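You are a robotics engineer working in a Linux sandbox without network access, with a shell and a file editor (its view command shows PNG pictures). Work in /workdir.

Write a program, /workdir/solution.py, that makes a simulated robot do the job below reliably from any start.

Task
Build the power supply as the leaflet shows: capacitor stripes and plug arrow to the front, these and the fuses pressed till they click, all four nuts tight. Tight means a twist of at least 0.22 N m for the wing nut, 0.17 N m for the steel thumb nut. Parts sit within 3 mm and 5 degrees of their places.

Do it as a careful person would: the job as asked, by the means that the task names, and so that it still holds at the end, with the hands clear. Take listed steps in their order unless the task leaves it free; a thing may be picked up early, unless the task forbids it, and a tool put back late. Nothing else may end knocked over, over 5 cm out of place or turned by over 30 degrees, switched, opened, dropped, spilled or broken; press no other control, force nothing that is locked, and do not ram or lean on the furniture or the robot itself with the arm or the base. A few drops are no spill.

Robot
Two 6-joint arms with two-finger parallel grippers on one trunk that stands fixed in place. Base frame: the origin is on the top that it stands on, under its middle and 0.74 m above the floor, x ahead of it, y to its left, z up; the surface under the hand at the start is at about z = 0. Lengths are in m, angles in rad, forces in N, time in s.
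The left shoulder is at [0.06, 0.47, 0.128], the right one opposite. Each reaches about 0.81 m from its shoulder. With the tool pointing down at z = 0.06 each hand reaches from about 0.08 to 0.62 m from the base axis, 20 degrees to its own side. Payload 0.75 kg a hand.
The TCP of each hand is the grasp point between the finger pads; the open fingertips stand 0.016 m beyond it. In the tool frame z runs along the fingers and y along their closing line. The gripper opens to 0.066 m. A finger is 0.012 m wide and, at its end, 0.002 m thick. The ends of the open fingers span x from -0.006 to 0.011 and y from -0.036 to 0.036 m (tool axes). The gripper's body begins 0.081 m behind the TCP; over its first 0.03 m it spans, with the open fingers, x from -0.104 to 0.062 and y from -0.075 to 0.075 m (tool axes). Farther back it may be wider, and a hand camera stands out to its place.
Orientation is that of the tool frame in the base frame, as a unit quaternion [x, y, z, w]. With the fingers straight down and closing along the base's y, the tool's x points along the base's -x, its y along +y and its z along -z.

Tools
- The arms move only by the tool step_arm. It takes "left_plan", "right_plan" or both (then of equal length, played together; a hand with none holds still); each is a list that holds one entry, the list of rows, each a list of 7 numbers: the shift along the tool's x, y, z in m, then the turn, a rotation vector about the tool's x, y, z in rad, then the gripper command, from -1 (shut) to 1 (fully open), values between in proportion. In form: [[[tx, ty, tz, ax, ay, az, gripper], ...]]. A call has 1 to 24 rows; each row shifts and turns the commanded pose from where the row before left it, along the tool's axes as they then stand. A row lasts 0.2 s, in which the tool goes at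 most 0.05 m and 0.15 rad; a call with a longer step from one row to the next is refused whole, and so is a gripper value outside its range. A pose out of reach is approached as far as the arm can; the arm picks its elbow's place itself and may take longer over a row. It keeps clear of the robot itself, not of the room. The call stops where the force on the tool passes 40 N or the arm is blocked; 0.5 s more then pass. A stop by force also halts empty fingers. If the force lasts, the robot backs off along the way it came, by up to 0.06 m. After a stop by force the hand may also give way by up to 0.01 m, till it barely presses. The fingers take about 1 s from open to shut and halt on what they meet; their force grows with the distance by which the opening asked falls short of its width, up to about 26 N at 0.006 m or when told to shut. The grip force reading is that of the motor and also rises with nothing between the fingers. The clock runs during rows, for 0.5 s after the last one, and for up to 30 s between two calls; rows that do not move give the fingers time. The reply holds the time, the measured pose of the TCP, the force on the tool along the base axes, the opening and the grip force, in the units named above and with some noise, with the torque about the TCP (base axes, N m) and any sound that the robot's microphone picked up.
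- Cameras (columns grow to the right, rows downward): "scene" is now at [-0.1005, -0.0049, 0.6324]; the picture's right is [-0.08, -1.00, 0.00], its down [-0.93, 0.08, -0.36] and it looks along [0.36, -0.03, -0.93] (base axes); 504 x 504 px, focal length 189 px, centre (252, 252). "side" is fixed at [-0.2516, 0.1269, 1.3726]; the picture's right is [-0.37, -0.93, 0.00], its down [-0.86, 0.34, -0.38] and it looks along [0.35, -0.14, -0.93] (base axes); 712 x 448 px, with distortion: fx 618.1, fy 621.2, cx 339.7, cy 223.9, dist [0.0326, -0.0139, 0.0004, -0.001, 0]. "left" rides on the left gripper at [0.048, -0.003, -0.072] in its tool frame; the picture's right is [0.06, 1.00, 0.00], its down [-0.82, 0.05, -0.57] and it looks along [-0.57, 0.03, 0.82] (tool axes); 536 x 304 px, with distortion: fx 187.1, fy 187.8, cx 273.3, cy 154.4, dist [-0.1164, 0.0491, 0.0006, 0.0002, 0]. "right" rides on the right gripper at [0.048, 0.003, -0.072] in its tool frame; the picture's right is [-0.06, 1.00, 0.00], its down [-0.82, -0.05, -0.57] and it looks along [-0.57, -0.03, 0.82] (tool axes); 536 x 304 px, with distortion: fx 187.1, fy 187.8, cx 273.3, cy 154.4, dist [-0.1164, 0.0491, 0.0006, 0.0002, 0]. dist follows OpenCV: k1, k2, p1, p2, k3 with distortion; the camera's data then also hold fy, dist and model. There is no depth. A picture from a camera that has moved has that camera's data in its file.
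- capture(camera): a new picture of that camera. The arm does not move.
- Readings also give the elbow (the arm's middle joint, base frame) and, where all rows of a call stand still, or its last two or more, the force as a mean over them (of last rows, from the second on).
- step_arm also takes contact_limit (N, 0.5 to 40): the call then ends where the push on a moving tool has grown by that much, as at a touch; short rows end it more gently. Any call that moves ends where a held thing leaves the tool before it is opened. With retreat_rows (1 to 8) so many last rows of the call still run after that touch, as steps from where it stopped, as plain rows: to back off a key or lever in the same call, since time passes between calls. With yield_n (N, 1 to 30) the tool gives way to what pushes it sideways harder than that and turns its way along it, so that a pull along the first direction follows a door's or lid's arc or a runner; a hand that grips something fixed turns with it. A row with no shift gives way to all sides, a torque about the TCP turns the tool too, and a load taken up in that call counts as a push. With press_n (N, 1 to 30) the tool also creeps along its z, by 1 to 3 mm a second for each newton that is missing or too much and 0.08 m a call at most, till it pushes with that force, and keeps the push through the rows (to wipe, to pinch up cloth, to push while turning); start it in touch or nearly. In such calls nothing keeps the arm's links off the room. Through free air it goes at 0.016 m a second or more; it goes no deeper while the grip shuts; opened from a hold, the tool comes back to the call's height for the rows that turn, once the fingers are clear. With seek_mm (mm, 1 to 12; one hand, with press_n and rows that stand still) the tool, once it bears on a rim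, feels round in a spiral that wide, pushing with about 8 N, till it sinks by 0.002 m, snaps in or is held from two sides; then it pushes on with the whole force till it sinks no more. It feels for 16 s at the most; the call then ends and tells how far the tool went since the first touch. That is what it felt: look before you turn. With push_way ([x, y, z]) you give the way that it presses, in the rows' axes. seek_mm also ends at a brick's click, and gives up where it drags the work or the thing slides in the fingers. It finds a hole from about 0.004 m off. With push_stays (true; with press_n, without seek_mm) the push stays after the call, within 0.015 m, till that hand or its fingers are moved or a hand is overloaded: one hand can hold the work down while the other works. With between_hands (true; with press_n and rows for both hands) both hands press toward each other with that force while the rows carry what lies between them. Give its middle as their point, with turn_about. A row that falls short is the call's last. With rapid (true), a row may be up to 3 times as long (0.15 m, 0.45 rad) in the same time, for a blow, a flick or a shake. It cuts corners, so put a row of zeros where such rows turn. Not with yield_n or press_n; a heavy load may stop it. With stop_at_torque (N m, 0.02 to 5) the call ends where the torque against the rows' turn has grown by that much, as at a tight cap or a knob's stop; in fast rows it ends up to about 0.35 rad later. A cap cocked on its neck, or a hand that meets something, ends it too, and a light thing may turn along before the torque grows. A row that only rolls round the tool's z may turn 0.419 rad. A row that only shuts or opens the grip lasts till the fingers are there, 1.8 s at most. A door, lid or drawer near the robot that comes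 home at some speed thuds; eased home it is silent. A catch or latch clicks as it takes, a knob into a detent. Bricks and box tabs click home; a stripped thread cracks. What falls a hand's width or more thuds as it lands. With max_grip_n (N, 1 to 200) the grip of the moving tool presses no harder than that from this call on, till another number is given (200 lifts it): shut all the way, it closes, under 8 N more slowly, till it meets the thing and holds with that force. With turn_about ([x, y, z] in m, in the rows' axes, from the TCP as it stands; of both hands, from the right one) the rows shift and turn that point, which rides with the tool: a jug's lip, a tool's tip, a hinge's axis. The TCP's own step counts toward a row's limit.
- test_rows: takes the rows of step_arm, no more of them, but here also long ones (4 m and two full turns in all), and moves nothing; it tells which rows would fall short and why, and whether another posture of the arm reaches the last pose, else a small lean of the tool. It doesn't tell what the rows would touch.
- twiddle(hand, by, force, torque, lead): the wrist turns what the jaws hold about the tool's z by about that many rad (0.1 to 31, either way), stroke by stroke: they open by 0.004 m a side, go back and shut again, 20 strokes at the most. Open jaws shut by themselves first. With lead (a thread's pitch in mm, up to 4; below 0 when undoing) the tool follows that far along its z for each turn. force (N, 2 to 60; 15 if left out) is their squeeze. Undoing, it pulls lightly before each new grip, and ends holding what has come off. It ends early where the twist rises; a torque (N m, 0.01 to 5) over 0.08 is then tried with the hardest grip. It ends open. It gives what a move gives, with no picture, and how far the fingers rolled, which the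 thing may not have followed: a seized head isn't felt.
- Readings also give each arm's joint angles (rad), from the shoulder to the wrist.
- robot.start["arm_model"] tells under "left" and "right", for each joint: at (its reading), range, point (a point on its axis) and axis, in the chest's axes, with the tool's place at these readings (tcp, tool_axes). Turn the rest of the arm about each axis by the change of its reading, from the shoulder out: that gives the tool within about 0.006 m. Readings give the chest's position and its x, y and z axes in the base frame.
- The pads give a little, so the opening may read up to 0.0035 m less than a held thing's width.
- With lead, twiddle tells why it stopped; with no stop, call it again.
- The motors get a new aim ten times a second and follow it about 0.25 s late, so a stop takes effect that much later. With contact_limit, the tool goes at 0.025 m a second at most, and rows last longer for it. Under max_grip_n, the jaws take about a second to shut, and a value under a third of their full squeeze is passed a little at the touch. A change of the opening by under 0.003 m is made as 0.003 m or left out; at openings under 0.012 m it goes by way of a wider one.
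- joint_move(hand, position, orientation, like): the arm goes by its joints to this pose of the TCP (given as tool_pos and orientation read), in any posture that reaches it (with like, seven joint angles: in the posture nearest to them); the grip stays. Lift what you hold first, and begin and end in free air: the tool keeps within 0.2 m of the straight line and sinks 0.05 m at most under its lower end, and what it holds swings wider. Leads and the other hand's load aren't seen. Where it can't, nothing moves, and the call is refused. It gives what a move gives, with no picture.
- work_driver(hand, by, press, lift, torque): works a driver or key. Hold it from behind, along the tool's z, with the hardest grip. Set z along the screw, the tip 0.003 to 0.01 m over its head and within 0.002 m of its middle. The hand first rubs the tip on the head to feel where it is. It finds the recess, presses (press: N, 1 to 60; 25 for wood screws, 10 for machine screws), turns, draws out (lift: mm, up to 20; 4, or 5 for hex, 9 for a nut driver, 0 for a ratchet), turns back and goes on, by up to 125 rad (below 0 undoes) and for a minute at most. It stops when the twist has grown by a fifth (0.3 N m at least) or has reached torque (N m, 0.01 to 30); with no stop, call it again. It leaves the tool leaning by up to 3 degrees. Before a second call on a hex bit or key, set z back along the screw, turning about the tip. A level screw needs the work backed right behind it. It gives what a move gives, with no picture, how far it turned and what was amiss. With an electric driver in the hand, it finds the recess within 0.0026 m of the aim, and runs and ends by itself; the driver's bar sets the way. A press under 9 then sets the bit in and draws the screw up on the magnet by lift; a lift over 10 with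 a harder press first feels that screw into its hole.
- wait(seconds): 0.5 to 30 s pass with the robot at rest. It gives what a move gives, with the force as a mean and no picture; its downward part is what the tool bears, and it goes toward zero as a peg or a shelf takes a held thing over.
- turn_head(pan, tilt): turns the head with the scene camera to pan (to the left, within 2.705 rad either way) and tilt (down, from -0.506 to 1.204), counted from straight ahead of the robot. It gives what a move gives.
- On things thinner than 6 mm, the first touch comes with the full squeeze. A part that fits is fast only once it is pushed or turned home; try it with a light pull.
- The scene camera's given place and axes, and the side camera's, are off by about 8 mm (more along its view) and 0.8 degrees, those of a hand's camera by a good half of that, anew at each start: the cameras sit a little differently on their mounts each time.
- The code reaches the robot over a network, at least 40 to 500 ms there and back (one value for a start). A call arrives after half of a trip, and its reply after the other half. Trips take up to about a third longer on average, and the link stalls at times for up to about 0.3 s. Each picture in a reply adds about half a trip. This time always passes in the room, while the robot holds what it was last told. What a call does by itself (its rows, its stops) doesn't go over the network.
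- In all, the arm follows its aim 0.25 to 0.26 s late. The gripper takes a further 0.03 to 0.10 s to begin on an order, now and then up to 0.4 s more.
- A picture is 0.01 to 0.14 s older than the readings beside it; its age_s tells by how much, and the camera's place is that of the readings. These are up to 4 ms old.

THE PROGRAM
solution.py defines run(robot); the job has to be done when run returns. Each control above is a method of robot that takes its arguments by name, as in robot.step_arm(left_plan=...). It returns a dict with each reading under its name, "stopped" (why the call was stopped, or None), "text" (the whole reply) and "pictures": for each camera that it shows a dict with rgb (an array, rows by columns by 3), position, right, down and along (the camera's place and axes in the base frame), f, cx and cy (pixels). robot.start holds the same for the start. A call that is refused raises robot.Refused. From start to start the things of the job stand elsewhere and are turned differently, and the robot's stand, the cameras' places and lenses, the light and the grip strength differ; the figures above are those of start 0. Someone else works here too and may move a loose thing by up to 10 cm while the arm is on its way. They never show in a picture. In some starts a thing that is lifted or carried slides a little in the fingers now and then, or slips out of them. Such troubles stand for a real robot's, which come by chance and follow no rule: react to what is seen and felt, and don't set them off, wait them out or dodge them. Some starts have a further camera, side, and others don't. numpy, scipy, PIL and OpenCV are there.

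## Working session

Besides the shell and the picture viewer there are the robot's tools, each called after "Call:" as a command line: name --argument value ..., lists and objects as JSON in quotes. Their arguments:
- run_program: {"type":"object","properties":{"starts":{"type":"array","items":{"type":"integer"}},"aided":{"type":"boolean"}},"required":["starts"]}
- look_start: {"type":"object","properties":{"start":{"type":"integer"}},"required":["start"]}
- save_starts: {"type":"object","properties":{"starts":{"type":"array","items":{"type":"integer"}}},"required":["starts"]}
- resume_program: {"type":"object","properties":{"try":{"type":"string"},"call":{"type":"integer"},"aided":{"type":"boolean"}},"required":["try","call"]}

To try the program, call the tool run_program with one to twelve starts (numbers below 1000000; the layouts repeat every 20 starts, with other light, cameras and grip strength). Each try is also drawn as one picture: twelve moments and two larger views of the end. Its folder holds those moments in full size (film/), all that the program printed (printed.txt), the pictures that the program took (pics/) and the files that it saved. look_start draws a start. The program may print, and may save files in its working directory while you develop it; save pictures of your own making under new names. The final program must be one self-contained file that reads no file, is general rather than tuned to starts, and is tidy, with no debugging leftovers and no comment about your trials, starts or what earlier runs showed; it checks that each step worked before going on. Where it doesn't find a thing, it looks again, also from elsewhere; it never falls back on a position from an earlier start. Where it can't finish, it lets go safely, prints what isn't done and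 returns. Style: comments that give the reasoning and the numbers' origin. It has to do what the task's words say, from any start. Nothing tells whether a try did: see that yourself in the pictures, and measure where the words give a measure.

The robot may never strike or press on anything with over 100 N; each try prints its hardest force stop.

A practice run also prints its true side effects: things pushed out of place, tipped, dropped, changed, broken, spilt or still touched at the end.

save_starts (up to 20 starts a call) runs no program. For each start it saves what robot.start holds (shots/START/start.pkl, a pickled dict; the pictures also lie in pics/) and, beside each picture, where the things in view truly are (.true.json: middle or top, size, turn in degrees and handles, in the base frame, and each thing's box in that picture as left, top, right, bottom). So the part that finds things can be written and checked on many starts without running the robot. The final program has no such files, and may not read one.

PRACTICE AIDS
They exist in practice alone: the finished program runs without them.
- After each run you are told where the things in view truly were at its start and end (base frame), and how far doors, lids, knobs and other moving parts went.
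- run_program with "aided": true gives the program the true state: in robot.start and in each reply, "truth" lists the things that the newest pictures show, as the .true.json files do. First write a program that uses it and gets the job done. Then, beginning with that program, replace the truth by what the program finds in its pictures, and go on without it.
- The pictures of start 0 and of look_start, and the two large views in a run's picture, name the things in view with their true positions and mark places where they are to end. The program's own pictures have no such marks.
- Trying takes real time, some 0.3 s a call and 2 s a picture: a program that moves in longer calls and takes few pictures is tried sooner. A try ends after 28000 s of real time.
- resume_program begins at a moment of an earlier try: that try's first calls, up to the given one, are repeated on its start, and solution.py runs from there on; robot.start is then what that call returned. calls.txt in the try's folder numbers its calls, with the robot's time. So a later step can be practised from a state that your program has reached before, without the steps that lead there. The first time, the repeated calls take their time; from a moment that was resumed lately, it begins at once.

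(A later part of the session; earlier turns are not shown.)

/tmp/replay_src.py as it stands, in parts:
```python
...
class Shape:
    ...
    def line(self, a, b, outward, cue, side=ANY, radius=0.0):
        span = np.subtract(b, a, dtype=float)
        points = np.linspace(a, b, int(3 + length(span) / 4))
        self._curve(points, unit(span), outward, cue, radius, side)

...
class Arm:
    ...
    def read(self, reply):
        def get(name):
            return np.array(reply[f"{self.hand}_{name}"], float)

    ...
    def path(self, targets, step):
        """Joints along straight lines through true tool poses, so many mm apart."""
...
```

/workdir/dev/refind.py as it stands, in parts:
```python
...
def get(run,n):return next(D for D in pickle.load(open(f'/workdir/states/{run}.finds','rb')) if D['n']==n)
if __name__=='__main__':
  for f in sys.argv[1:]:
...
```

Call:
run_program --starts '[99,100,101,102,103,104,105,106,107,108,109,110]'

```text
start 99: the program ran to its end; ended at 1118 s after 721 calls; force stops 0; side effects: none; picture: runs/030_start99/film.png
truly, at the start (base frame, m): red rubber pad middle [0.327, 0.235, 0.016], turned -90.0 degrees; ring transformer middle [0.203, 0.24, 0.019], turned -90.0 degrees; clamp disc middle [0.32, 0.323, 0.016], turned -90.0 degrees; red rubber pad middle [0.327, 0.153, 0.016], turned -90.0 degrees; ring transformer middle [0.203, 0.153, 0.019], turned -90.0 degrees; clamp disc middle [0.21, 0.323, 0.016], turned -90.0 degrees; white spacer middle [0.28, -0.175, 0.012], turned -90.0 degrees; white spacer middle [0.235, -0.175, 0.012], turned -90.0 degrees; white spacer middle [0.28, -0.223, 0.012], turned -90.0 degrees; white spacer middle [0.235, -0.223, 0.012], turned -90.0 degrees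; regulator board middle [0.307, -0.33, 0.031], turned -90.0 degrees; wing nut middle [0.268, 0.277, 0.014], turned -78.0 degrees; wing nut middle [0.268, 0.195, 0.014], turned -103.0 degrees; steel thumb nut middle [0.185, -0.173, 0.012], turned -90.0 degrees; steel thumb nut middle [0.185, -0.227, 0.012], turned -90.0 degrees; blue capacitor middle [0.337, -0.173, 0.025], turned -55.0 degrees
truly, at the end (base frame, m): red rubber pad middle [0.303, 0.056, 0.015], turned -90.0 degrees; ring transformer middle [0.302, 0.056, 0.031], turned -90.0 degrees; clamp disc middle [0.229, 0.057, 0.046], turned -89.0 degrees; red rubber pad middle [0.229, 0.056, 0.015], turned -90.0 degrees; ring transformer middle [0.229, 0.056, 0.031], turned -90.0 degrees; clamp disc middle [0.303, 0.057, 0.046], turned -90.0 degrees; white spacer middle [0.318, -0.002, 0.021], turned -74.0 degrees; white spacer middle [0.213, -0.002, 0.021], turned -104.0 degrees; white spacer middle [0.318, -0.107, 0.021], turned -90.0 degrees; white spacer middle [0.212, -0.108, 0.021], turned -87.0 degrees; regulator board middle [0.266, -0.055, 0.044], turned -90.0 degrees; wing nut middle [0.302, 0.056, 0.056], turned 68.0 degrees; wing nut middle [0.228, 0.056, 0.056], turned -125.0 degrees; steel thumb nut middle [0.318, -0.108, 0.037], turned 109.0 degrees; steel thumb nut middle [0.212, -0.002, 0.037], turned 124.0 degrees; blue capacitor middle [0.296, -0.077, 0.05], turned -91.0 degrees
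The power supply is built.

start 100: the program ran to its end; ended at 1161 s after 722 calls; force stops 0; side effects: none; picture: runs/030_start100/film.png
truly, at the start (base frame, m): red rubber pad middle [0.327, 0.235, 0.016], turned -90.0 degrees; ring transformer middle [0.203, 0.24, 0.019], turned -90.0 degrees; clamp disc middle [0.32, 0.323, 0.016], turned -90.0 degrees; red rubber pad middle [0.327, 0.153, 0.016], turned -90.0 degrees; ring transformer middle [0.203, 0.153, 0.019], turned -90.0 degrees; clamp disc middle [0.21, 0.323, 0.016], turned -90.0 degrees; white spacer middle [0.28, -0.175, 0.012], turned -90.0 degrees; white spacer middle [0.235, -0.175, 0.012], turned -90.0 degrees; white spacer middle [0.28, -0.223, 0.012], turned -90.0 degrees; white spacer middle [0.235, -0.223, 0.012], turned -90.0 degrees; regulator board middle [0.307, -0.33, 0.031], turned -90.0 degrees; wing nut middle [0.268, 0.277, 0.014], turned -78.0 degrees; wing nut middle [0.268, 0.195, 0.014], turned -103.0 degrees; steel thumb nut middle [0.185, -0.173, 0.012], turned -90.0 degrees; steel thumb nut middle [0.185, -0.227, 0.012], turned -90.0 degrees; blue capacitor middle [0.337, -0.173, 0.025], turned -55.0 degrees
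truly, at the end (base frame, m): red rubber pad middle [0.229, 0.056, 0.015], turned -91.0 degrees; ring transformer middle [0.229, 0.057, 0.031], turned -90.0 degrees; clamp disc middle [0.302, 0.056, 0.046], turned -96.0 degrees; red rubber pad middle [0.302, 0.056, 0.015], turned -90.0 degrees; ring transformer middle [0.302, 0.057, 0.031], turned -90.0 degrees; clamp disc middle [0.229, 0.056, 0.046], turned -91.0 degrees; white spacer middle [0.212, -0.002, 0.021], turned -105.0 degrees; white spacer middle [0.318, -0.002, 0.021], turned -91.0 degrees; white spacer middle [0.318, -0.108, 0.021], turned -91.0 degrees; white spacer middle [0.212, -0.107, 0.021], turned -90.0 degrees; regulator board middle [0.266, -0.055, 0.044], turned -90.0 degrees; wing nut middle [0.302, 0.056, 0.056], turned 64.0 degrees; wing nut middle [0.228, 0.056, 0.056], turned -114.0 degrees; steel thumb nut middle [0.212, -0.002, 0.037], turned 115.0 degrees; steel thumb nut middle [0.318, -0.108, 0.037], turned 102.0 degrees; blue capacitor middle [0.296, -0.033, 0.05], turned -91.0 degrees
Trying again: the fingers missed the fuse
The power supply is built.

start 101: the program ran to its end; ended at 1630 s after 924 calls; force stops 0; side effects: none; picture: runs/030_start101/film.png
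truly, at the start (base frame, m): red rubber pad middle [0.327, 0.235, 0.016], turned -90.0 degrees; ring transformer middle [0.203, 0.24, 0.019], turned -90.0 degrees; clamp disc middle [0.32, 0.323, 0.016], turned -90.0 degrees; red rubber pad middle [0.327, 0.153, 0.016], turned -90.0 degrees; ring transformer middle [0.203, 0.153, 0.019], turned -90.0 degrees; clamp disc middle [0.21, 0.323, 0.016], turned -90.0 degrees; white spacer middle [0.28, -0.175, 0.012], turned -90.0 degrees; white spacer middle [0.235, -0.175, 0.012], turned -90.0 degrees; white spacer middle [0.28, -0.223, 0.012], turned -90.0 degrees; white spacer middle [0.235, -0.223, 0.012], turned -90.0 degrees; regulator board middle [0.307, -0.33, 0.031], turned -90.0 degrees; wing nut middle [0.268, 0.277, 0.014], turned -78.0 degrees; wing nut middle [0.268, 0.195, 0.014], turned -103.0 degrees; steel thumb nut middle [0.185, -0.173, 0.012], turned -90.0 degrees; steel thumb nut middle [0.185, -0.227, 0.012], turned -90.0 degrees; blue capacitor middle [0.337, -0.173, 0.025], turned -55.0 degrees
truly, at the end (base frame, m): red rubber pad middle [0.228, 0.057, 0.015], turned -89.0 degrees; ring transformer middle [0.229, 0.057, 0.031], turned -90.0 degrees; clamp disc middle [0.229, 0.057, 0.046], turned -90.0 degrees; red rubber pad middle [0.302, 0.057, 0.015], turned -90.0 degrees; ring transformer middle [0.302, 0.057, 0.031], turned -91.0 degrees; clamp disc middle [0.301, 0.057, 0.046], turned -90.0 degrees; white spacer middle [0.213, -0.001, 0.021], turned -105.0 degrees; white spacer middle [0.318, -0.001, 0.021], turned -73.0 degrees; white spacer middle [0.318, -0.107, 0.021], turned -90.0 degrees; white spacer middle [0.212, -0.107, 0.021], turned -90.0 degrees; regulator board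 middle [0.266, -0.054, 0.044], turned -90.0 degrees; wing nut middle [0.228, 0.057, 0.056], turned 70.0 degrees; wing nut middle [0.302, 0.057, 0.056], turned -96.0 degrees; steel thumb nut middle [0.318, -0.107, 0.037], turned 100.0 degrees; steel thumb nut middle [0.212, -0.001, 0.037], turned 119.0 degrees; blue capacitor middle [0.296, -0.076, 0.05], turned -90.0 degrees
Trying again: the hand was stopped in row 8 (right hand): the held thing left the tool; the commanded pose is now the measured one
Trying again: the fingers missed the fuse
Trying again: the fuse did not go down to its seat
Trying again: the fuse did not click
The power supply is built.

start 102: the program ran to its end; ended at 1200 s after 684 calls; force stops 0; side effects: none; picture: runs/030_start102/film.png
truly, at the start (base frame, m): red rubber pad middle [0.327, 0.235, 0.016], turned -90.0 degrees; ring transformer middle [0.203, 0.24, 0.019], turned -90.0 degrees; clamp disc middle [0.32, 0.323, 0.016], turned -90.0 degrees; red rubber pad middle [0.327, 0.153, 0.016], turned -90.0 degrees; ring transformer middle [0.203, 0.153, 0.019], turned -90.0 degrees; clamp disc middle [0.21, 0.323, 0.016], turned -90.0 degrees; white spacer middle [0.28, -0.175, 0.012], turned -90.0 degrees; white spacer middle [0.235, -0.175, 0.012], turned -90.0 degrees; white spacer middle [0.28, -0.223, 0.012], turned -90.0 degrees; white spacer middle [0.235, -0.223, 0.012], turned -90.0 degrees; regulator board middle [0.307, -0.33, 0.031], turned -90.0 degrees; wing nut middle [0.268, 0.277, 0.014], turned -78.0 degrees; wing nut middle [0.268, 0.195, 0.014], turned -103.0 degrees; steel thumb nut middle [0.185, -0.173, 0.012], turned -90.0 degrees; steel thumb nut middle [0.185, -0.227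, 0.012], turned -90.0 degrees; blue capacitor middle [0.337, -0.173, 0.025], turned -55.0 degrees
truly, at the end (base frame, m): red rubber pad middle [0.301, 0.056, 0.015], turned -90.0 degrees; ring transformer middle [0.302, 0.056, 0.031], turned -90.0 degrees; clamp disc middle [0.303, 0.057, 0.046], turned -83.0 degrees; red rubber pad middle [0.229, 0.055, 0.015], turned -80.0 degrees; ring transformer middle [0.228, 0.056, 0.031], turned -90.0 degrees; clamp disc middle [0.229, 0.056, 0.046], turned -90.0 degrees; white spacer middle [0.212, -0.002, 0.021], turned -104.0 degrees; white spacer middle [0.318, -0.108, 0.021], turned -88.0 degrees; white spacer middle [0.212, -0.107, 0.021], turned -90.0 degrees; white spacer middle [0.318, -0.002, 0.021], turned -75.0 degrees; regulator board middle [0.265, -0.055, 0.044], turned -90.0 degrees; wing nut middle [0.302, 0.056, 0.056], turned 81.0 degrees; wing nut middle [0.228, 0.056, 0.056], turned -112.0 degrees; steel thumb nut middle [0.212, -0.002, 0.037], turned 116.0 degrees; steel thumb nut middle [0.318, -0.108, 0.037], turned 99.0 degrees; blue capacitor middle [0.295, -0.077, 0.05], turned -90.0 degrees
The power supply is built.

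start 103: the program ran to its end; ended at 1194 s after 686 calls; force stops 0; side effects: none; picture: runs/030_start103/film.png
truly, at the start (base frame, m): red rubber pad middle [0.327, 0.235, 0.016], turned -90.0 degrees; ring transformer middle [0.203, 0.24, 0.019], turned -90.0 degrees; clamp disc middle [0.32, 0.323, 0.016], turned -90.0 degrees; red rubber pad middle [0.327, 0.153, 0.016], turned -90.0 degrees; ring transformer middle [0.203, 0.153, 0.019], turned -90.0 degrees; clamp disc middle [0.21, 0.323, 0.016], turned -90.0 degrees; white spacer middle [0.28, -0.175, 0.012], turned -90.0 degrees; white spacer middle [0.235, -0.175, 0.012], turned -90.0 degrees; white spacer middle [0.28, -0.223, 0.012], turned -90.0 degrees; white spacer middle [0.235, -0.223, 0.012], turned -90.0 degrees; regulator board middle [0.307, -0.33, 0.031], turned -90.0 degrees; wing nut middle [0.268, 0.277, 0.014], turned -78.0 degrees; wing nut middle [0.268, 0.195, 0.014], turned -103.0 degrees; steel thumb nut middle [0.185, -0.173, 0.012], turned -90.0 degrees; steel thumb nut middle [0.185, -0.227, 0.012], turned -90.0 degrees; blue capacitor middle [0.337, -0.173, 0.025], turned -55.0 degrees
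truly, at the end (base frame, m): red rubber pad middle [0.229, 0.057, 0.015], turned -90.0 degrees; ring transformer middle [0.23, 0.057, 0.031], turned -91.0 degrees; clamp disc middle [0.229, 0.057, 0.046], turned -91.0 degrees; red rubber pad middle [0.302, 0.057, 0.015], turned -90.0 degrees; ring transformer middle [0.303, 0.057, 0.031], turned -90.0 degrees; clamp disc middle [0.303, 0.057, 0.046], turned -90.0 degrees; white spacer middle [0.318, -0.001, 0.021], turned -75.0 degrees; white spacer middle [0.212, -0.001, 0.021], turned -105.0 degrees; white spacer middle [0.212, -0.107, 0.021], turned -90.0 degrees; white spacer middle [0.318, -0.107, 0.021], turned -90.0 degrees; regulator board middle [0.266, -0.054, 0.044], turned -90.0 degrees; wing nut middle [0.302, 0.057, 0.056], turned 70.0 degrees; wing nut middle [0.228, 0.057, 0.056], turned -108.0 degrees; steel thumb nut middle [0.318, -0.107, 0.037], turned 101.0 degrees; steel thumb nut middle [0.212, -0.001, 0.037], turned 116.0 degrees; blue capacitor middle [0.295, -0.076, 0.05], turned -91.0 degrees
The power supply is built.

start 104: the program ran to its end; ended at 1015 s after 704 calls; force stops 0; side effects: none; picture: runs/030_start104/film.png
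truly, at the start (base frame, m): red rubber pad middle [0.327, 0.235, 0.016], turned -90.0 degrees; ring transformer middle [0.203, 0.24, 0.019], turned -90.0 degrees; clamp disc middle [0.32, 0.323, 0.016], turned -90.0 degrees; red rubber pad middle [0.327, 0.153, 0.016], turned -90.0 degrees; ring transformer middle [0.203, 0.153, 0.019], turned -90.0 degrees; clamp disc middle [0.21, 0.323, 0.016], turned -90.0 degrees; white spacer middle [0.28, -0.175, 0.012], turned -90.0 degrees; white spacer middle [0.235, -0.175, 0.012], turned -90.0 degrees; white spacer middle [0.28, -0.223, 0.012], turned -90.0 degrees; white spacer middle [0.235, -0.223, 0.012], turned -90.0 degrees; regulator board middle [0.307, -0.33, 0.031], turned -90.0 degrees; wing nut middle [0.268, 0.277, 0.014], turned -78.0 degrees; wing nut middle [0.268, 0.195, 0.014], turned -103.0 degrees; steel thumb nut middle [0.185, -0.173, 0.012], turned -90.0 degrees; steel thumb nut middle [0.185, -0.227, 0.012], turned -90.0 degrees; blue capacitor middle [0.337, -0.173, 0.025], turned -55.0 degrees
truly, at the end (base frame, m): red rubber pad middle [0.229, 0.057, 0.015], turned -91.0 degrees; ring transformer middle [0.229, 0.056, 0.031], turned -91.0 degrees; clamp disc middle [0.301, 0.057, 0.046], turned -90.0 degrees; red rubber pad middle [0.302, 0.056, 0.015], turned -91.0 degrees; ring transformer middle [0.302, 0.057, 0.031], turned -91.0 degrees; clamp disc middle [0.229, 0.057, 0.046], turned -90.0 degrees; white spacer middle [0.212, -0.002, 0.021], turned -106.0 degrees; white spacer middle [0.212, -0.107, 0.021], turned -91.0 degrees; white spacer middle [0.319, -0.001, 0.021], turned -76.0 degrees; white spacer middle [0.318, -0.107, 0.021], turned -91.0 degrees; regulator board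 middle [0.264, -0.055, 0.044], turned -90.0 degrees; wing nut middle [0.302, 0.057, 0.056], turned 70.0 degrees; wing nut middle [0.228, 0.057, 0.056], turned -118.0 degrees; steel thumb nut middle [0.318, -0.107, 0.037], turned 104.0 degrees; steel thumb nut middle [0.212, -0.001, 0.037], turned 116.0 degrees; blue capacitor middle [0.294, -0.033, 0.05], turned -90.0 degrees
The power supply is built.

start 105: the program ran to its end; ended at 1044 s after 717 calls; force stops 0; side effects: none; picture: runs/030_start105/film.png
truly, at the start (base frame, m): red rubber pad middle [0.327, 0.235, 0.016], turned -90.0 degrees; ring transformer middle [0.203, 0.24, 0.019], turned -90.0 degrees; clamp disc middle [0.32, 0.323, 0.016], turned -90.0 degrees; red rubber pad middle [0.327, 0.153, 0.016], turned -90.0 degrees; ring transformer middle [0.203, 0.153, 0.019], turned -90.0 degrees; clamp disc middle [0.21, 0.323, 0.016], turned -90.0 degrees; white spacer middle [0.28, -0.175, 0.012], turned -90.0 degrees; white spacer middle [0.235, -0.175, 0.012], turned -90.0 degrees; white spacer middle [0.28, -0.223, 0.012], turned -90.0 degrees; white spacer middle [0.235, -0.223, 0.012], turned -90.0 degrees; regulator board middle [0.307, -0.33, 0.031], turned -90.0 degrees; wing nut middle [0.268, 0.277, 0.014], turned -78.0 degrees; wing nut middle [0.268, 0.195, 0.014], turned -103.0 degrees; steel thumb nut middle [0.185, -0.173, 0.012], turned -90.0 degrees; steel thumb nut middle [0.185, -0.227, 0.012], turned -90.0 degrees; blue capacitor middle [0.337, -0.173, 0.025], turned -55.0 degrees
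truly, at the end (base frame, m): red rubber pad middle [0.229, 0.057, 0.015], turned -91.0 degrees; ring transformer middle [0.23, 0.057, 0.031], turned -90.0 degrees; clamp disc middle [0.302, 0.057, 0.046], turned -87.0 degrees; red rubber pad middle [0.303, 0.056, 0.015], turned -91.0 degrees; ring transformer middle [0.303, 0.057, 0.031], turned -131.0 degrees; clamp disc middle [0.229, 0.057, 0.046], turned -94.0 degrees; white spacer middle [0.319, -0.107, 0.021], turned -90.0 degrees; white spacer middle [0.213, -0.002, 0.021], turned -76.0 degrees; white spacer middle [0.319, -0.002, 0.021], turned -86.0 degrees; white spacer middle [0.213, -0.107, 0.021], turned -90.0 degrees; regulator board middle [0.267, -0.054, 0.044], turned -90.0 degrees; wing nut middle [0.303, 0.057, 0.056], turned 77.0 degrees; wing nut middle [0.229, 0.057, 0.056], turned -113.0 degrees; steel thumb nut middle [0.319, -0.107, 0.037], turned 98.0 degrees; steel thumb nut middle [0.213, -0.001, 0.037], turned 115.0 degrees; blue capacitor middle [0.296, -0.032, 0.05], turned -90.0 degrees
Trying again: the hand was stopped in row 6 (left hand): the held thing left the tool; the commanded pose is now the measured one
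The power supply is built.

start 106: the program ran to its end; ended at 1134 s after 682 calls; force stops 0; side effects: none; picture: runs/030_start106/film.png
truly, at the start (base frame, m): red rubber pad middle [0.327, 0.235, 0.016], turned -90.0 degrees; ring transformer middle [0.203, 0.24, 0.019], turned -90.0 degrees; clamp disc middle [0.32, 0.323, 0.016], turned -90.0 degrees; red rubber pad middle [0.327, 0.153, 0.016], turned -90.0 degrees; ring transformer middle [0.203, 0.153, 0.019], turned -90.0 degrees; clamp disc middle [0.21, 0.323, 0.016], turned -90.0 degrees; white spacer middle [0.28, -0.175, 0.012], turned -90.0 degrees; white spacer middle [0.235, -0.175, 0.012], turned -90.0 degrees; white spacer middle [0.28, -0.223, 0.012], turned -90.0 degrees; white spacer middle [0.235, -0.223, 0.012], turned -90.0 degrees; regulator board middle [0.307, -0.33, 0.031], turned -90.0 degrees; wing nut middle [0.268, 0.277, 0.014], turned -78.0 degrees; wing nut middle [0.268, 0.195, 0.014], turned -103.0 degrees; steel thumb nut middle [0.185, -0.173, 0.012], turned -90.0 degrees; steel thumb nut middle [0.185, -0.227, 0.012], turned -90.0 degrees; blue capacitor middle [0.337, -0.173, 0.025], turned -55.0 degrees
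truly, at the end (base frame, m): red rubber pad middle [0.228, 0.057, 0.015], turned -89.0 degrees; ring transformer middle [0.302, 0.057, 0.031], turned -90.0 degrees; clamp disc middle [0.229, 0.057, 0.046], turned -89.0 degrees; red rubber pad middle [0.303, 0.056, 0.015], turned -89.0 degrees; ring transformer middle [0.229, 0.055, 0.031], turned -89.0 degrees; clamp disc middle [0.302, 0.057, 0.046], turned -90.0 degrees; white spacer middle [0.212, -0.107, 0.021], turned -90.0 degrees; white spacer middle [0.318, -0.002, 0.021], turned -74.0 degrees; white spacer middle [0.318, -0.108, 0.021], turned -90.0 degrees; white spacer middle [0.213, -0.001, 0.021], turned -105.0 degrees; regulator board middle [0.265, -0.054, 0.044], turned -90.0 degrees; wing nut middle [0.302, 0.056, 0.056], turned 69.0 degrees; wing nut middle [0.228, 0.056, 0.056], turned -112.0 degrees; steel thumb nut middle [0.318, -0.108, 0.037], turned 101.0 degrees; steel thumb nut middle [0.212, -0.002, 0.037], turned 113.0 degrees; blue capacitor middle [0.295, -0.076, 0.05], turned -90.0 degrees
The power supply is built.

start 107: the program ran to its end; ended at 995 s after 688 calls; force stops 0; side effects: none; picture: runs/030_start107/film.png
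truly, at the start (base frame, m): red rubber pad middle [0.327, 0.235, 0.016], turned -90.0 degrees; ring transformer middle [0.203, 0.24, 0.019], turned -90.0 degrees; clamp disc middle [0.32, 0.323, 0.016], turned -90.0 degrees; red rubber pad middle [0.327, 0.153, 0.016], turned -90.0 degrees; ring transformer middle [0.203, 0.153, 0.019], turned -90.0 degrees; clamp disc middle [0.21, 0.323, 0.016], turned -90.0 degrees; white spacer middle [0.28, -0.175, 0.012], turned -90.0 degrees; white spacer middle [0.235, -0.175, 0.012], turned -90.0 degrees; white spacer middle [0.28, -0.223, 0.012], turned -90.0 degrees; white spacer middle [0.235, -0.223, 0.012], turned -90.0 degrees; regulator board middle [0.307, -0.33, 0.031], turned -90.0 degrees; wing nut middle [0.268, 0.277, 0.014], turned -78.0 degrees; wing nut middle [0.268, 0.195, 0.014], turned -103.0 degrees; steel thumb nut middle [0.185, -0.173, 0.012], turned -90.0 degrees; steel thumb nut middle [0.185, -0.227, 0.012], turned -90.0 degrees; blue capacitor middle [0.337, -0.173, 0.025], turned -55.0 degrees
truly, at the end (base frame, m): red rubber pad middle [0.302, 0.057, 0.015], turned -91.0 degrees; ring transformer middle [0.303, 0.057, 0.031], turned -91.0 degrees; clamp disc middle [0.229, 0.057, 0.046], turned -86.0 degrees; red rubber pad middle [0.229, 0.057, 0.015], turned -91.0 degrees; ring transformer middle [0.229, 0.056, 0.031], turned -90.0 degrees; clamp disc middle [0.302, 0.057, 0.046], turned -92.0 degrees; white spacer middle [0.212, -0.001, 0.021], turned -105.0 degrees; white spacer middle [0.318, -0.001, 0.021], turned -120.0 degrees; white spacer middle [0.318, -0.107, 0.021], turned -91.0 degrees; white spacer middle [0.212, -0.107, 0.021], turned -91.0 degrees; regulator board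 middle [0.265, -0.054, 0.044], turned -90.0 degrees; wing nut middle [0.302, 0.057, 0.056], turned 83.0 degrees; wing nut middle [0.228, 0.057, 0.056], turned -110.0 degrees; steel thumb nut middle [0.318, -0.107, 0.037], turned 118.0 degrees; steel thumb nut middle [0.212, -0.001, 0.037], turned 129.0 degrees; blue capacitor middle [0.295, -0.032, 0.05], turned -90.0 degrees
The power supply is built.

start 108: the program ran to its end; ended at 988 s after 689 calls; force stops 0; side effects: none; picture: runs/030_start108/film.png
truly, at the start (base frame, m): red rubber pad middle [0.327, 0.235, 0.016], turned -90.0 degrees; ring transformer middle [0.203, 0.24, 0.019], turned -90.0 degrees; clamp disc middle [0.32, 0.323, 0.016], turned -90.0 degrees; red rubber pad middle [0.327, 0.153, 0.016], turned -90.0 degrees; ring transformer middle [0.203, 0.153, 0.019], turned -90.0 degrees; clamp disc middle [0.21, 0.323, 0.016], turned -90.0 degrees; white spacer middle [0.28, -0.175, 0.012], turned -90.0 degrees; white spacer middle [0.235, -0.175, 0.012], turned -90.0 degrees; white spacer middle [0.28, -0.223, 0.012], turned -90.0 degrees; white spacer middle [0.235, -0.223, 0.012], turned -90.0 degrees; regulator board middle [0.307, -0.33, 0.031], turned -90.0 degrees; wing nut middle [0.268, 0.277, 0.014], turned -78.0 degrees; wing nut middle [0.268, 0.195, 0.014], turned -103.0 degrees; steel thumb nut middle [0.185, -0.173, 0.012], turned -90.0 degrees; steel thumb nut middle [0.185, -0.227, 0.012], turned -90.0 degrees; blue capacitor middle [0.337, -0.173, 0.025], turned -55.0 degrees
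truly, at the end (base frame, m): red rubber pad middle [0.229, 0.057, 0.015], turned -91.0 degrees; ring transformer middle [0.229, 0.056, 0.031], turned -91.0 degrees; clamp disc middle [0.302, 0.056, 0.046], turned -46.0 degrees; red rubber pad middle [0.303, 0.057, 0.015], turned -91.0 degrees; ring transformer middle [0.302, 0.055, 0.031], turned -91.0 degrees; clamp disc middle [0.229, 0.057, 0.046], turned -91.0 degrees; white spacer middle [0.318, -0.108, 0.021], turned -91.0 degrees; white spacer middle [0.318, -0.002, 0.021], turned -76.0 degrees; white spacer middle [0.212, -0.107, 0.021], turned -91.0 degrees; white spacer middle [0.212, -0.001, 0.021], turned -106.0 degrees; regulator board middle [0.266, -0.055, 0.044], turned -90.0 degrees; wing nut middle [0.302, 0.056, 0.056], turned 68.0 degrees; wing nut middle [0.228, 0.056, 0.056], turned -112.0 degrees; steel thumb nut middle [0.318, -0.108, 0.037], turned 102.0 degrees; steel thumb nut middle [0.212, -0.002, 0.037], turned 117.0 degrees; blue capacitor middle [0.296, -0.077, 0.05], turned -90.0 degrees
The power supply is built.

start 109: the program ran to its end; ended at 1231 s after 700 calls; force stops 0; side effects: none; picture: runs/030_start109/film.png
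truly, at the start (base frame, m): red rubber pad middle [0.327, 0.235, 0.016], turned -90.0 degrees; ring transformer middle [0.203, 0.24, 0.019], turned -90.0 degrees; clamp disc middle [0.32, 0.323, 0.016], turned -90.0 degrees; red rubber pad middle [0.327, 0.153, 0.016], turned -90.0 degrees; ring transformer middle [0.203, 0.153, 0.019], turned -90.0 degrees; clamp disc middle [0.21, 0.323, 0.016], turned -90.0 degrees; white spacer middle [0.28, -0.175, 0.012], turned -90.0 degrees; white spacer middle [0.235, -0.175, 0.012], turned -90.0 degrees; white spacer middle [0.28, -0.223, 0.012], turned -90.0 degrees; white spacer middle [0.235, -0.223, 0.012], turned -90.0 degrees; regulator board middle [0.307, -0.33, 0.031], turned -90.0 degrees; wing nut middle [0.268, 0.277, 0.014], turned -78.0 degrees; wing nut middle [0.268, 0.195, 0.014], turned -103.0 degrees; steel thumb nut middle [0.185, -0.173, 0.012], turned -90.0 degrees; steel thumb nut middle [0.185, -0.227, 0.012], turned -90.0 degrees; blue capacitor middle [0.337, -0.173, 0.025], turned -55.0 degrees
truly, at the end (base frame, m): red rubber pad middle [0.302, 0.057, 0.015], turned -89.0 degrees; ring transformer middle [0.229, 0.056, 0.031], turned -89.0 degrees; clamp disc middle [0.229, 0.057, 0.046], turned -89.0 degrees; red rubber pad middle [0.229, 0.057, 0.015], turned -90.0 degrees; ring transformer middle [0.303, 0.056, 0.031], turned -89.0 degrees; clamp disc middle [0.302, 0.057, 0.046], turned -89.0 degrees; white spacer middle [0.318, -0.108, 0.021], turned -58.0 degrees; white spacer middle [0.213, -0.107, 0.021], turned -89.0 degrees; white spacer middle [0.319, -0.001, 0.021], turned -73.0 degrees; white spacer middle [0.213, -0.002, 0.021], turned -44.0 degrees; regulator board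 middle [0.266, -0.054, 0.044], turned -90.0 degrees; wing nut middle [0.302, 0.057, 0.056], turned 70.0 degrees; wing nut middle [0.228, 0.057, 0.056], turned -115.0 degrees; steel thumb nut middle [0.318, -0.107, 0.037], turned 98.0 degrees; steel thumb nut middle [0.212, -0.002, 0.037], turned 118.0 degrees; blue capacitor middle [0.296, -0.076, 0.05], turned -91.0 degrees
The power supply is built.

start 110: the program ran to its end; ended at 1015 s after 695 calls; force stops 0; side effects: none; picture: runs/030_start110/film.png
truly, at the start (base frame, m): red rubber pad middle [0.327, 0.235, 0.016], turned -90.0 degrees; ring transformer middle [0.203, 0.24, 0.019], turned -90.0 degrees; clamp disc middle [0.32, 0.323, 0.016], turned -90.0 degrees; red rubber pad middle [0.327, 0.153, 0.016], turned -90.0 degrees; ring transformer middle [0.203, 0.153, 0.019], turned -90.0 degrees; clamp disc middle [0.21, 0.323, 0.016], turned -90.0 degrees; white spacer middle [0.28, -0.175, 0.012], turned -90.0 degrees; white spacer middle [0.235, -0.175, 0.012], turned -90.0 degrees; white spacer middle [0.28, -0.223, 0.012], turned -90.0 degrees; white spacer middle [0.235, -0.223, 0.012], turned -90.0 degrees; regulator board middle [0.307, -0.33, 0.031], turned -90.0 degrees; wing nut middle [0.268, 0.277, 0.014], turned -78.0 degrees; wing nut middle [0.268, 0.195, 0.014], turned -103.0 degrees; steel thumb nut middle [0.185, -0.173, 0.012], turned -90.0 degrees; steel thumb nut middle [0.185, -0.227, 0.012], turned -90.0 degrees; blue capacitor middle [0.337, -0.173, 0.025], turned -55.0 degrees
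truly, at the end (base frame, m): red rubber pad middle [0.301, 0.055, 0.015], turned -90.0 degrees; ring transformer middle [0.302, 0.055, 0.031], turned -91.0 degrees; clamp disc middle [0.301, 0.056, 0.046], turned -91.0 degrees; red rubber pad middle [0.228, 0.055, 0.015], turned -90.0 degrees; ring transformer middle [0.229, 0.056, 0.031], turned -91.0 degrees; clamp disc middle [0.228, 0.056, 0.046], turned -90.0 degrees; white spacer middle [0.317, -0.108, 0.021], turned -90.0 degrees; white spacer middle [0.317, -0.003, 0.021], turned -75.0 degrees; white spacer middle [0.212, -0.002, 0.021], turned -86.0 degrees; white spacer middle [0.211, -0.109, 0.021], turned -90.0 degrees; regulator board middle [0.265, -0.055, 0.044], turned -90.0 degrees; wing nut middle [0.302, 0.055, 0.056], turned 66.0 degrees; wing nut middle [0.228, 0.056, 0.056], turned -112.0 degrees; steel thumb nut middle [0.318, -0.109, 0.037], turned 104.0 degrees; steel thumb nut middle [0.212, -0.002, 0.037], turned 120.0 degrees; blue capacitor middle [0.295, -0.077, 0.05], turned -90.0 degrees
The power supply is built.
```

```bash
cd /workdir; ls runs/030_start101/pics | wc -l; ls runs/030_start101/pics | tail -4; ls runs/030_start101/film; head -5 runs/030_start101/calls.txt; grep -i "left the tool\|snap" runs/030_start10[15]/calls.txt | cut -c1-200; python3 - <<'E'
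import cv2,glob,numpy as np,os
ims=[]
for s in range(99,111):
    P=sorted(glob.glob(f'/workdir/runs/030_start{s}/pics/*.png'),key=lambda f:int(os.path.basename(f).split('_')[0]))
    o=np.ascontiguousarray(cv2.imread(P[-1])[::-1,::-1]);cv2.putText(o,str(s),(3,18),0,.6,(0,255,255),2);ims.append(o)
cv2.imwrite('/tmp/o.png',np.vstack([np.hstack(ims[i:i+3]) for i in range(0,12,3)]))
E
```

```text
504
974_right.json
974_right.png
984_right.json
984_right.png
00_0s.png
01_44s.png
02_120s.png
03_170s.png
04_272s.png
05_382s.png
06_593s.png
07_816s.png
08_1012s.png
09_1183s.png
10_1455s.png
11_1630s.png
1 3.7 s step_arm
2 5.8 s step_arm
3 6.3 s capture
4 9.1 s step_arm
5 9.5 s capture
```

View /tmp/o.png

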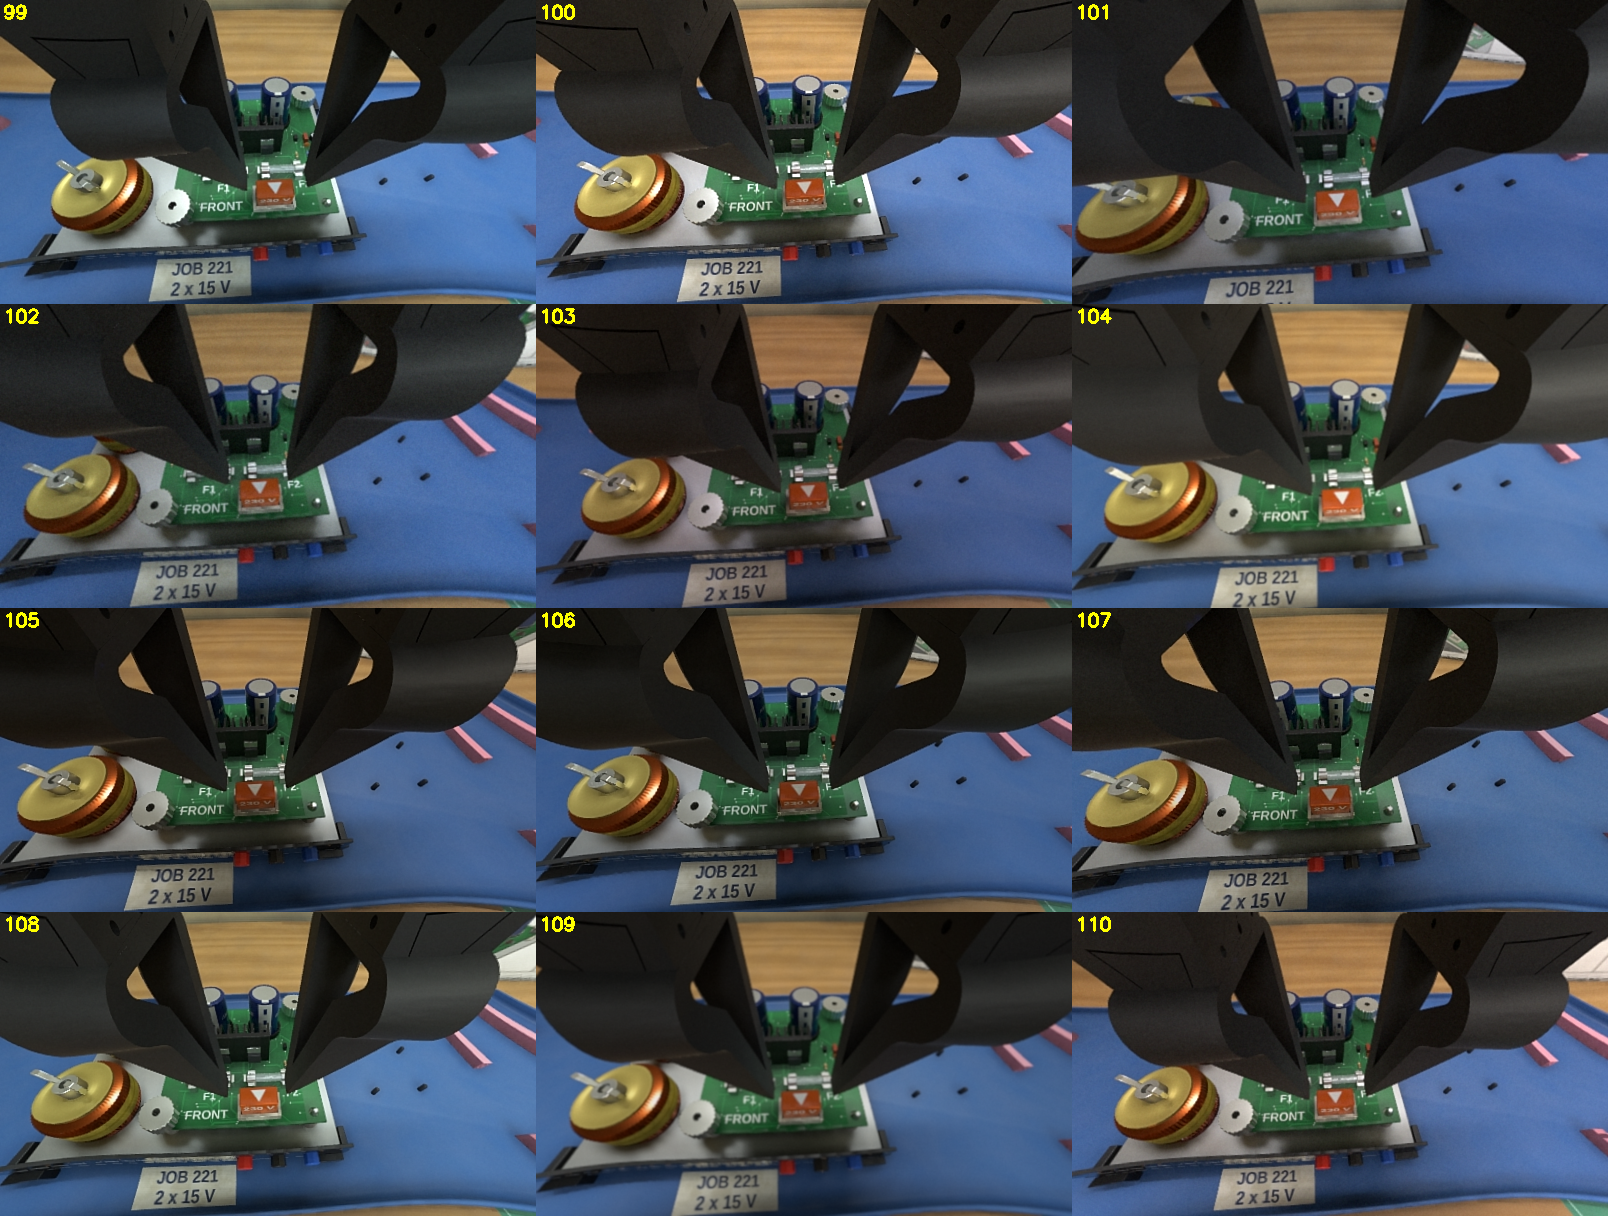

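```bash
cd /workdir && cat > dev/seq.py <<'E'
"""seq.py RUN a b [step]: crops of the a-th to b-th picture of a try without log"""
import cv2,glob,numpy as np,os,sys
def P(run):return sorted([f for f in glob.glob(f'/workdir/runs/{run}/pics/*.png') if '/000_' not in f],key=lambda f:int(os.path.basename(f).split('_')[0]))
def calls(run):return [int(l.split()[0]) for l in open(f'/workdir/runs/{run}/calls.txt') if 'capture' in l]
if __name__=='__main__':
    run=sys.argv[1];a,b=int(sys.argv[2]),int(sys.argv[3]);p=P(run);c=calls(run);p=p[len(p)-len(c):];W=int(os.environ.get('W',70));S=int(os.environ.get('S',160));cols=1600//S;ims=[]
    for n,f in zip(c,p):
        if a<=n<=b:
            o=cv2.resize(cv2.imread(f)[::-1,::-1][max(175-W,0):175+W,263-W:263+W],(S,S),interpolation=cv2.INTER_AREA);cv2.putText(o,str(n),(3,15),0,.5,(0,255,255),1);ims.append(o)
    while len(ims)%cols:ims.append(ims[0]*0)
    cv2.imwrite('/tmp/o.png',np.vstack([np.hstack(ims[i:i+cols]) for i in range(0,len(ims),cols)]))
E
python3 dev/seq.py 030_start101 570 860
```

```text
(no output)
```

View /tmp/o.png

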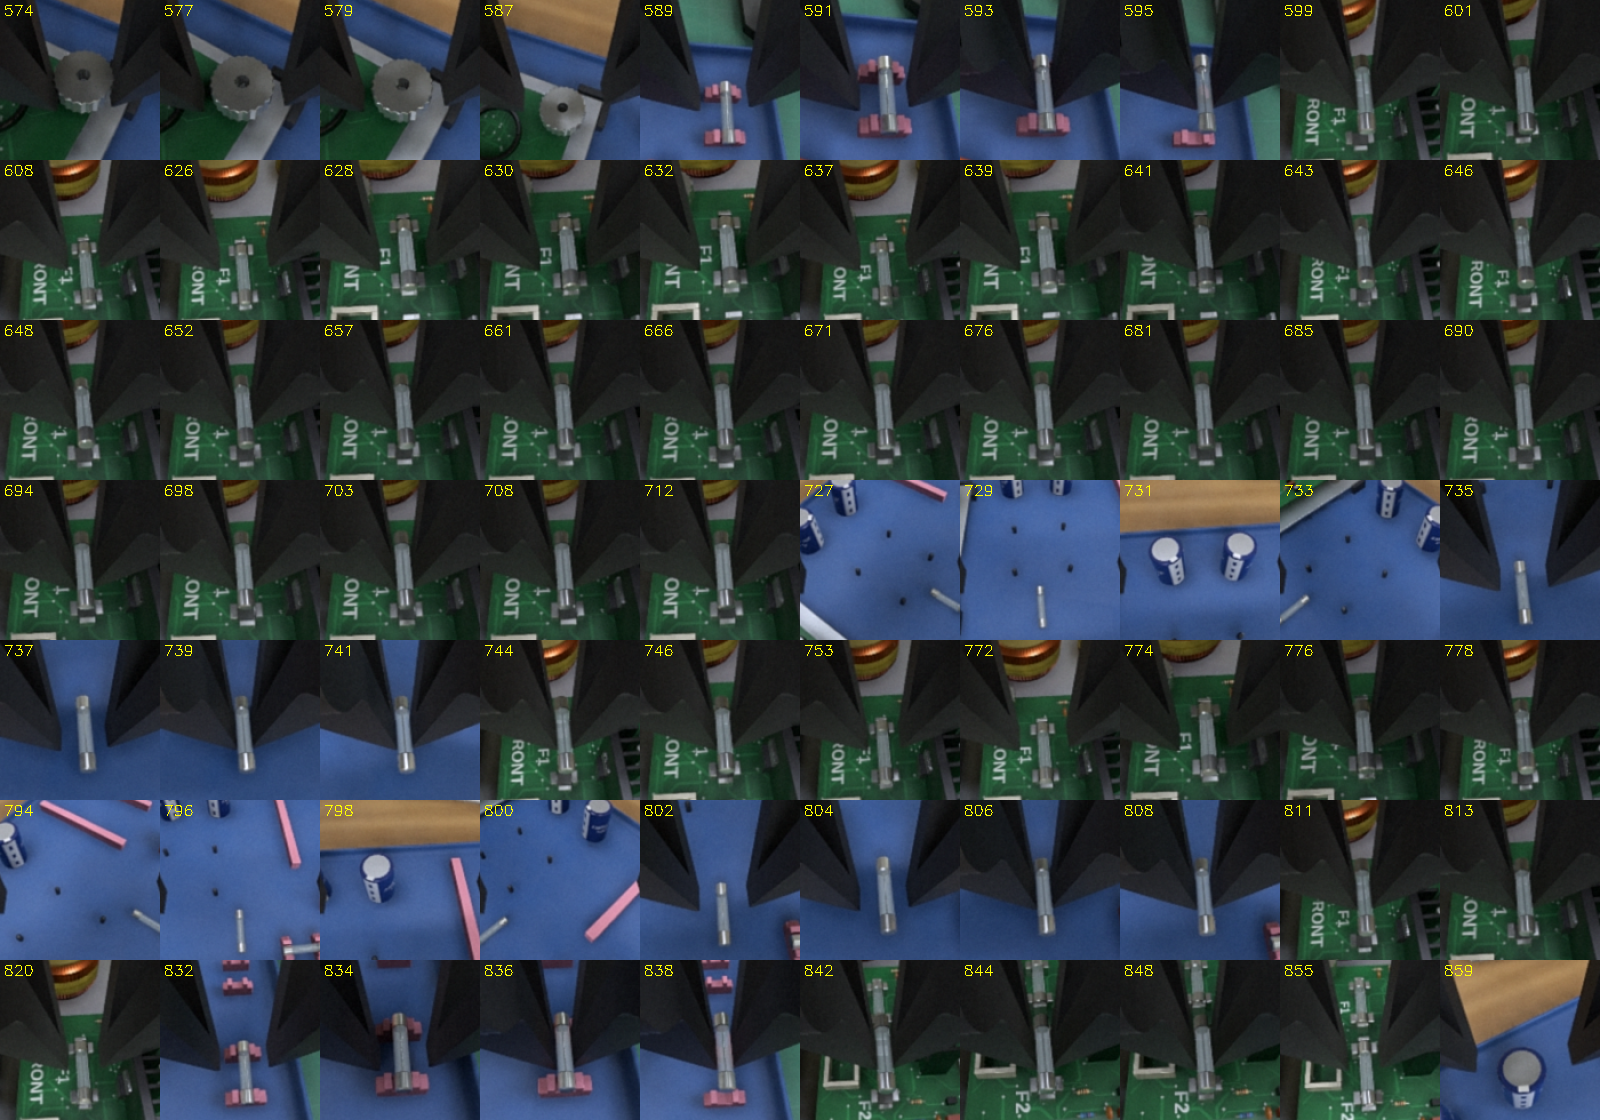

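```bash
cd /workdir && cat > /tmp/t.py <<'E'
import glob,re,sys,cv2
import numpy as np
def v(s):return [np.array(x.split(),float) for x in re.findall(r'\[([-\d. e]+)\]',s.split(']',1)[1])]
R=[]
for f in sorted(sum((glob.glob(f'/workdir/runs/{r}_start*/said.txt') for r in ('019','020','021','029')),[])):
    for blk in open(f).read().split('===== ')[1:]:
        if not blk.startswith('fuse'):continue
        L=blk.split('not click')[0].split('\n');i=next((i for i,l in enumerate(L) if 'taken' in l),None)
        li=next((l for l in L if 'lifted' in l),None)
        if not li:continue
        corr=v(li)[0][0]-v(L[i])[0][0]
        for a,b in zip(L,L[1:]):
            if 'lower' in a and 'lower' not in b:
                o,F=v(a);R.append([o[1],o[2],F[2],corr,'bear' in b,'not click' in blk,int(a.split()[3])])
R=np.array(R);im=np.full((500,1400,3),255,np.uint8)
for k,y in enumerate((R[:,0],R[:,0]+R[:,3])):
    for g in np.arange(-2,2.1,.5):cv2.line(im,(int(350+700*k+g*160),0),(int(350+700*k+g*160),500),(220,)*3);cv2.putText(im,str(g),(int(340+700*k+g*160),495),0,.4,0)
    for g in range(2,8):cv2.line(im,(0,600-g*80),(1400,600-g*80),(220,)*3);cv2.putText(im,str(g),(0,600-g*80),0,.4,0)
    for r,yy in zip(R,y):cv2.circle(im,(int(350+700*k+yy*160),int(600-r[1]*80)),int(1+r[2]/3),(0,0,255) if r[4] and r[5] else (0,150,0) if r[4] else (255,0,0),-1 if r[6]==0 else 1)
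cv2.imwrite('/tmp/o.png',im)
E
python3 /tmp/t.py; cp /tmp/o.png /tmp/o2.png; S=200 python3 dev/seq.py 030_start100 560 660
```

```text
(no output)
```

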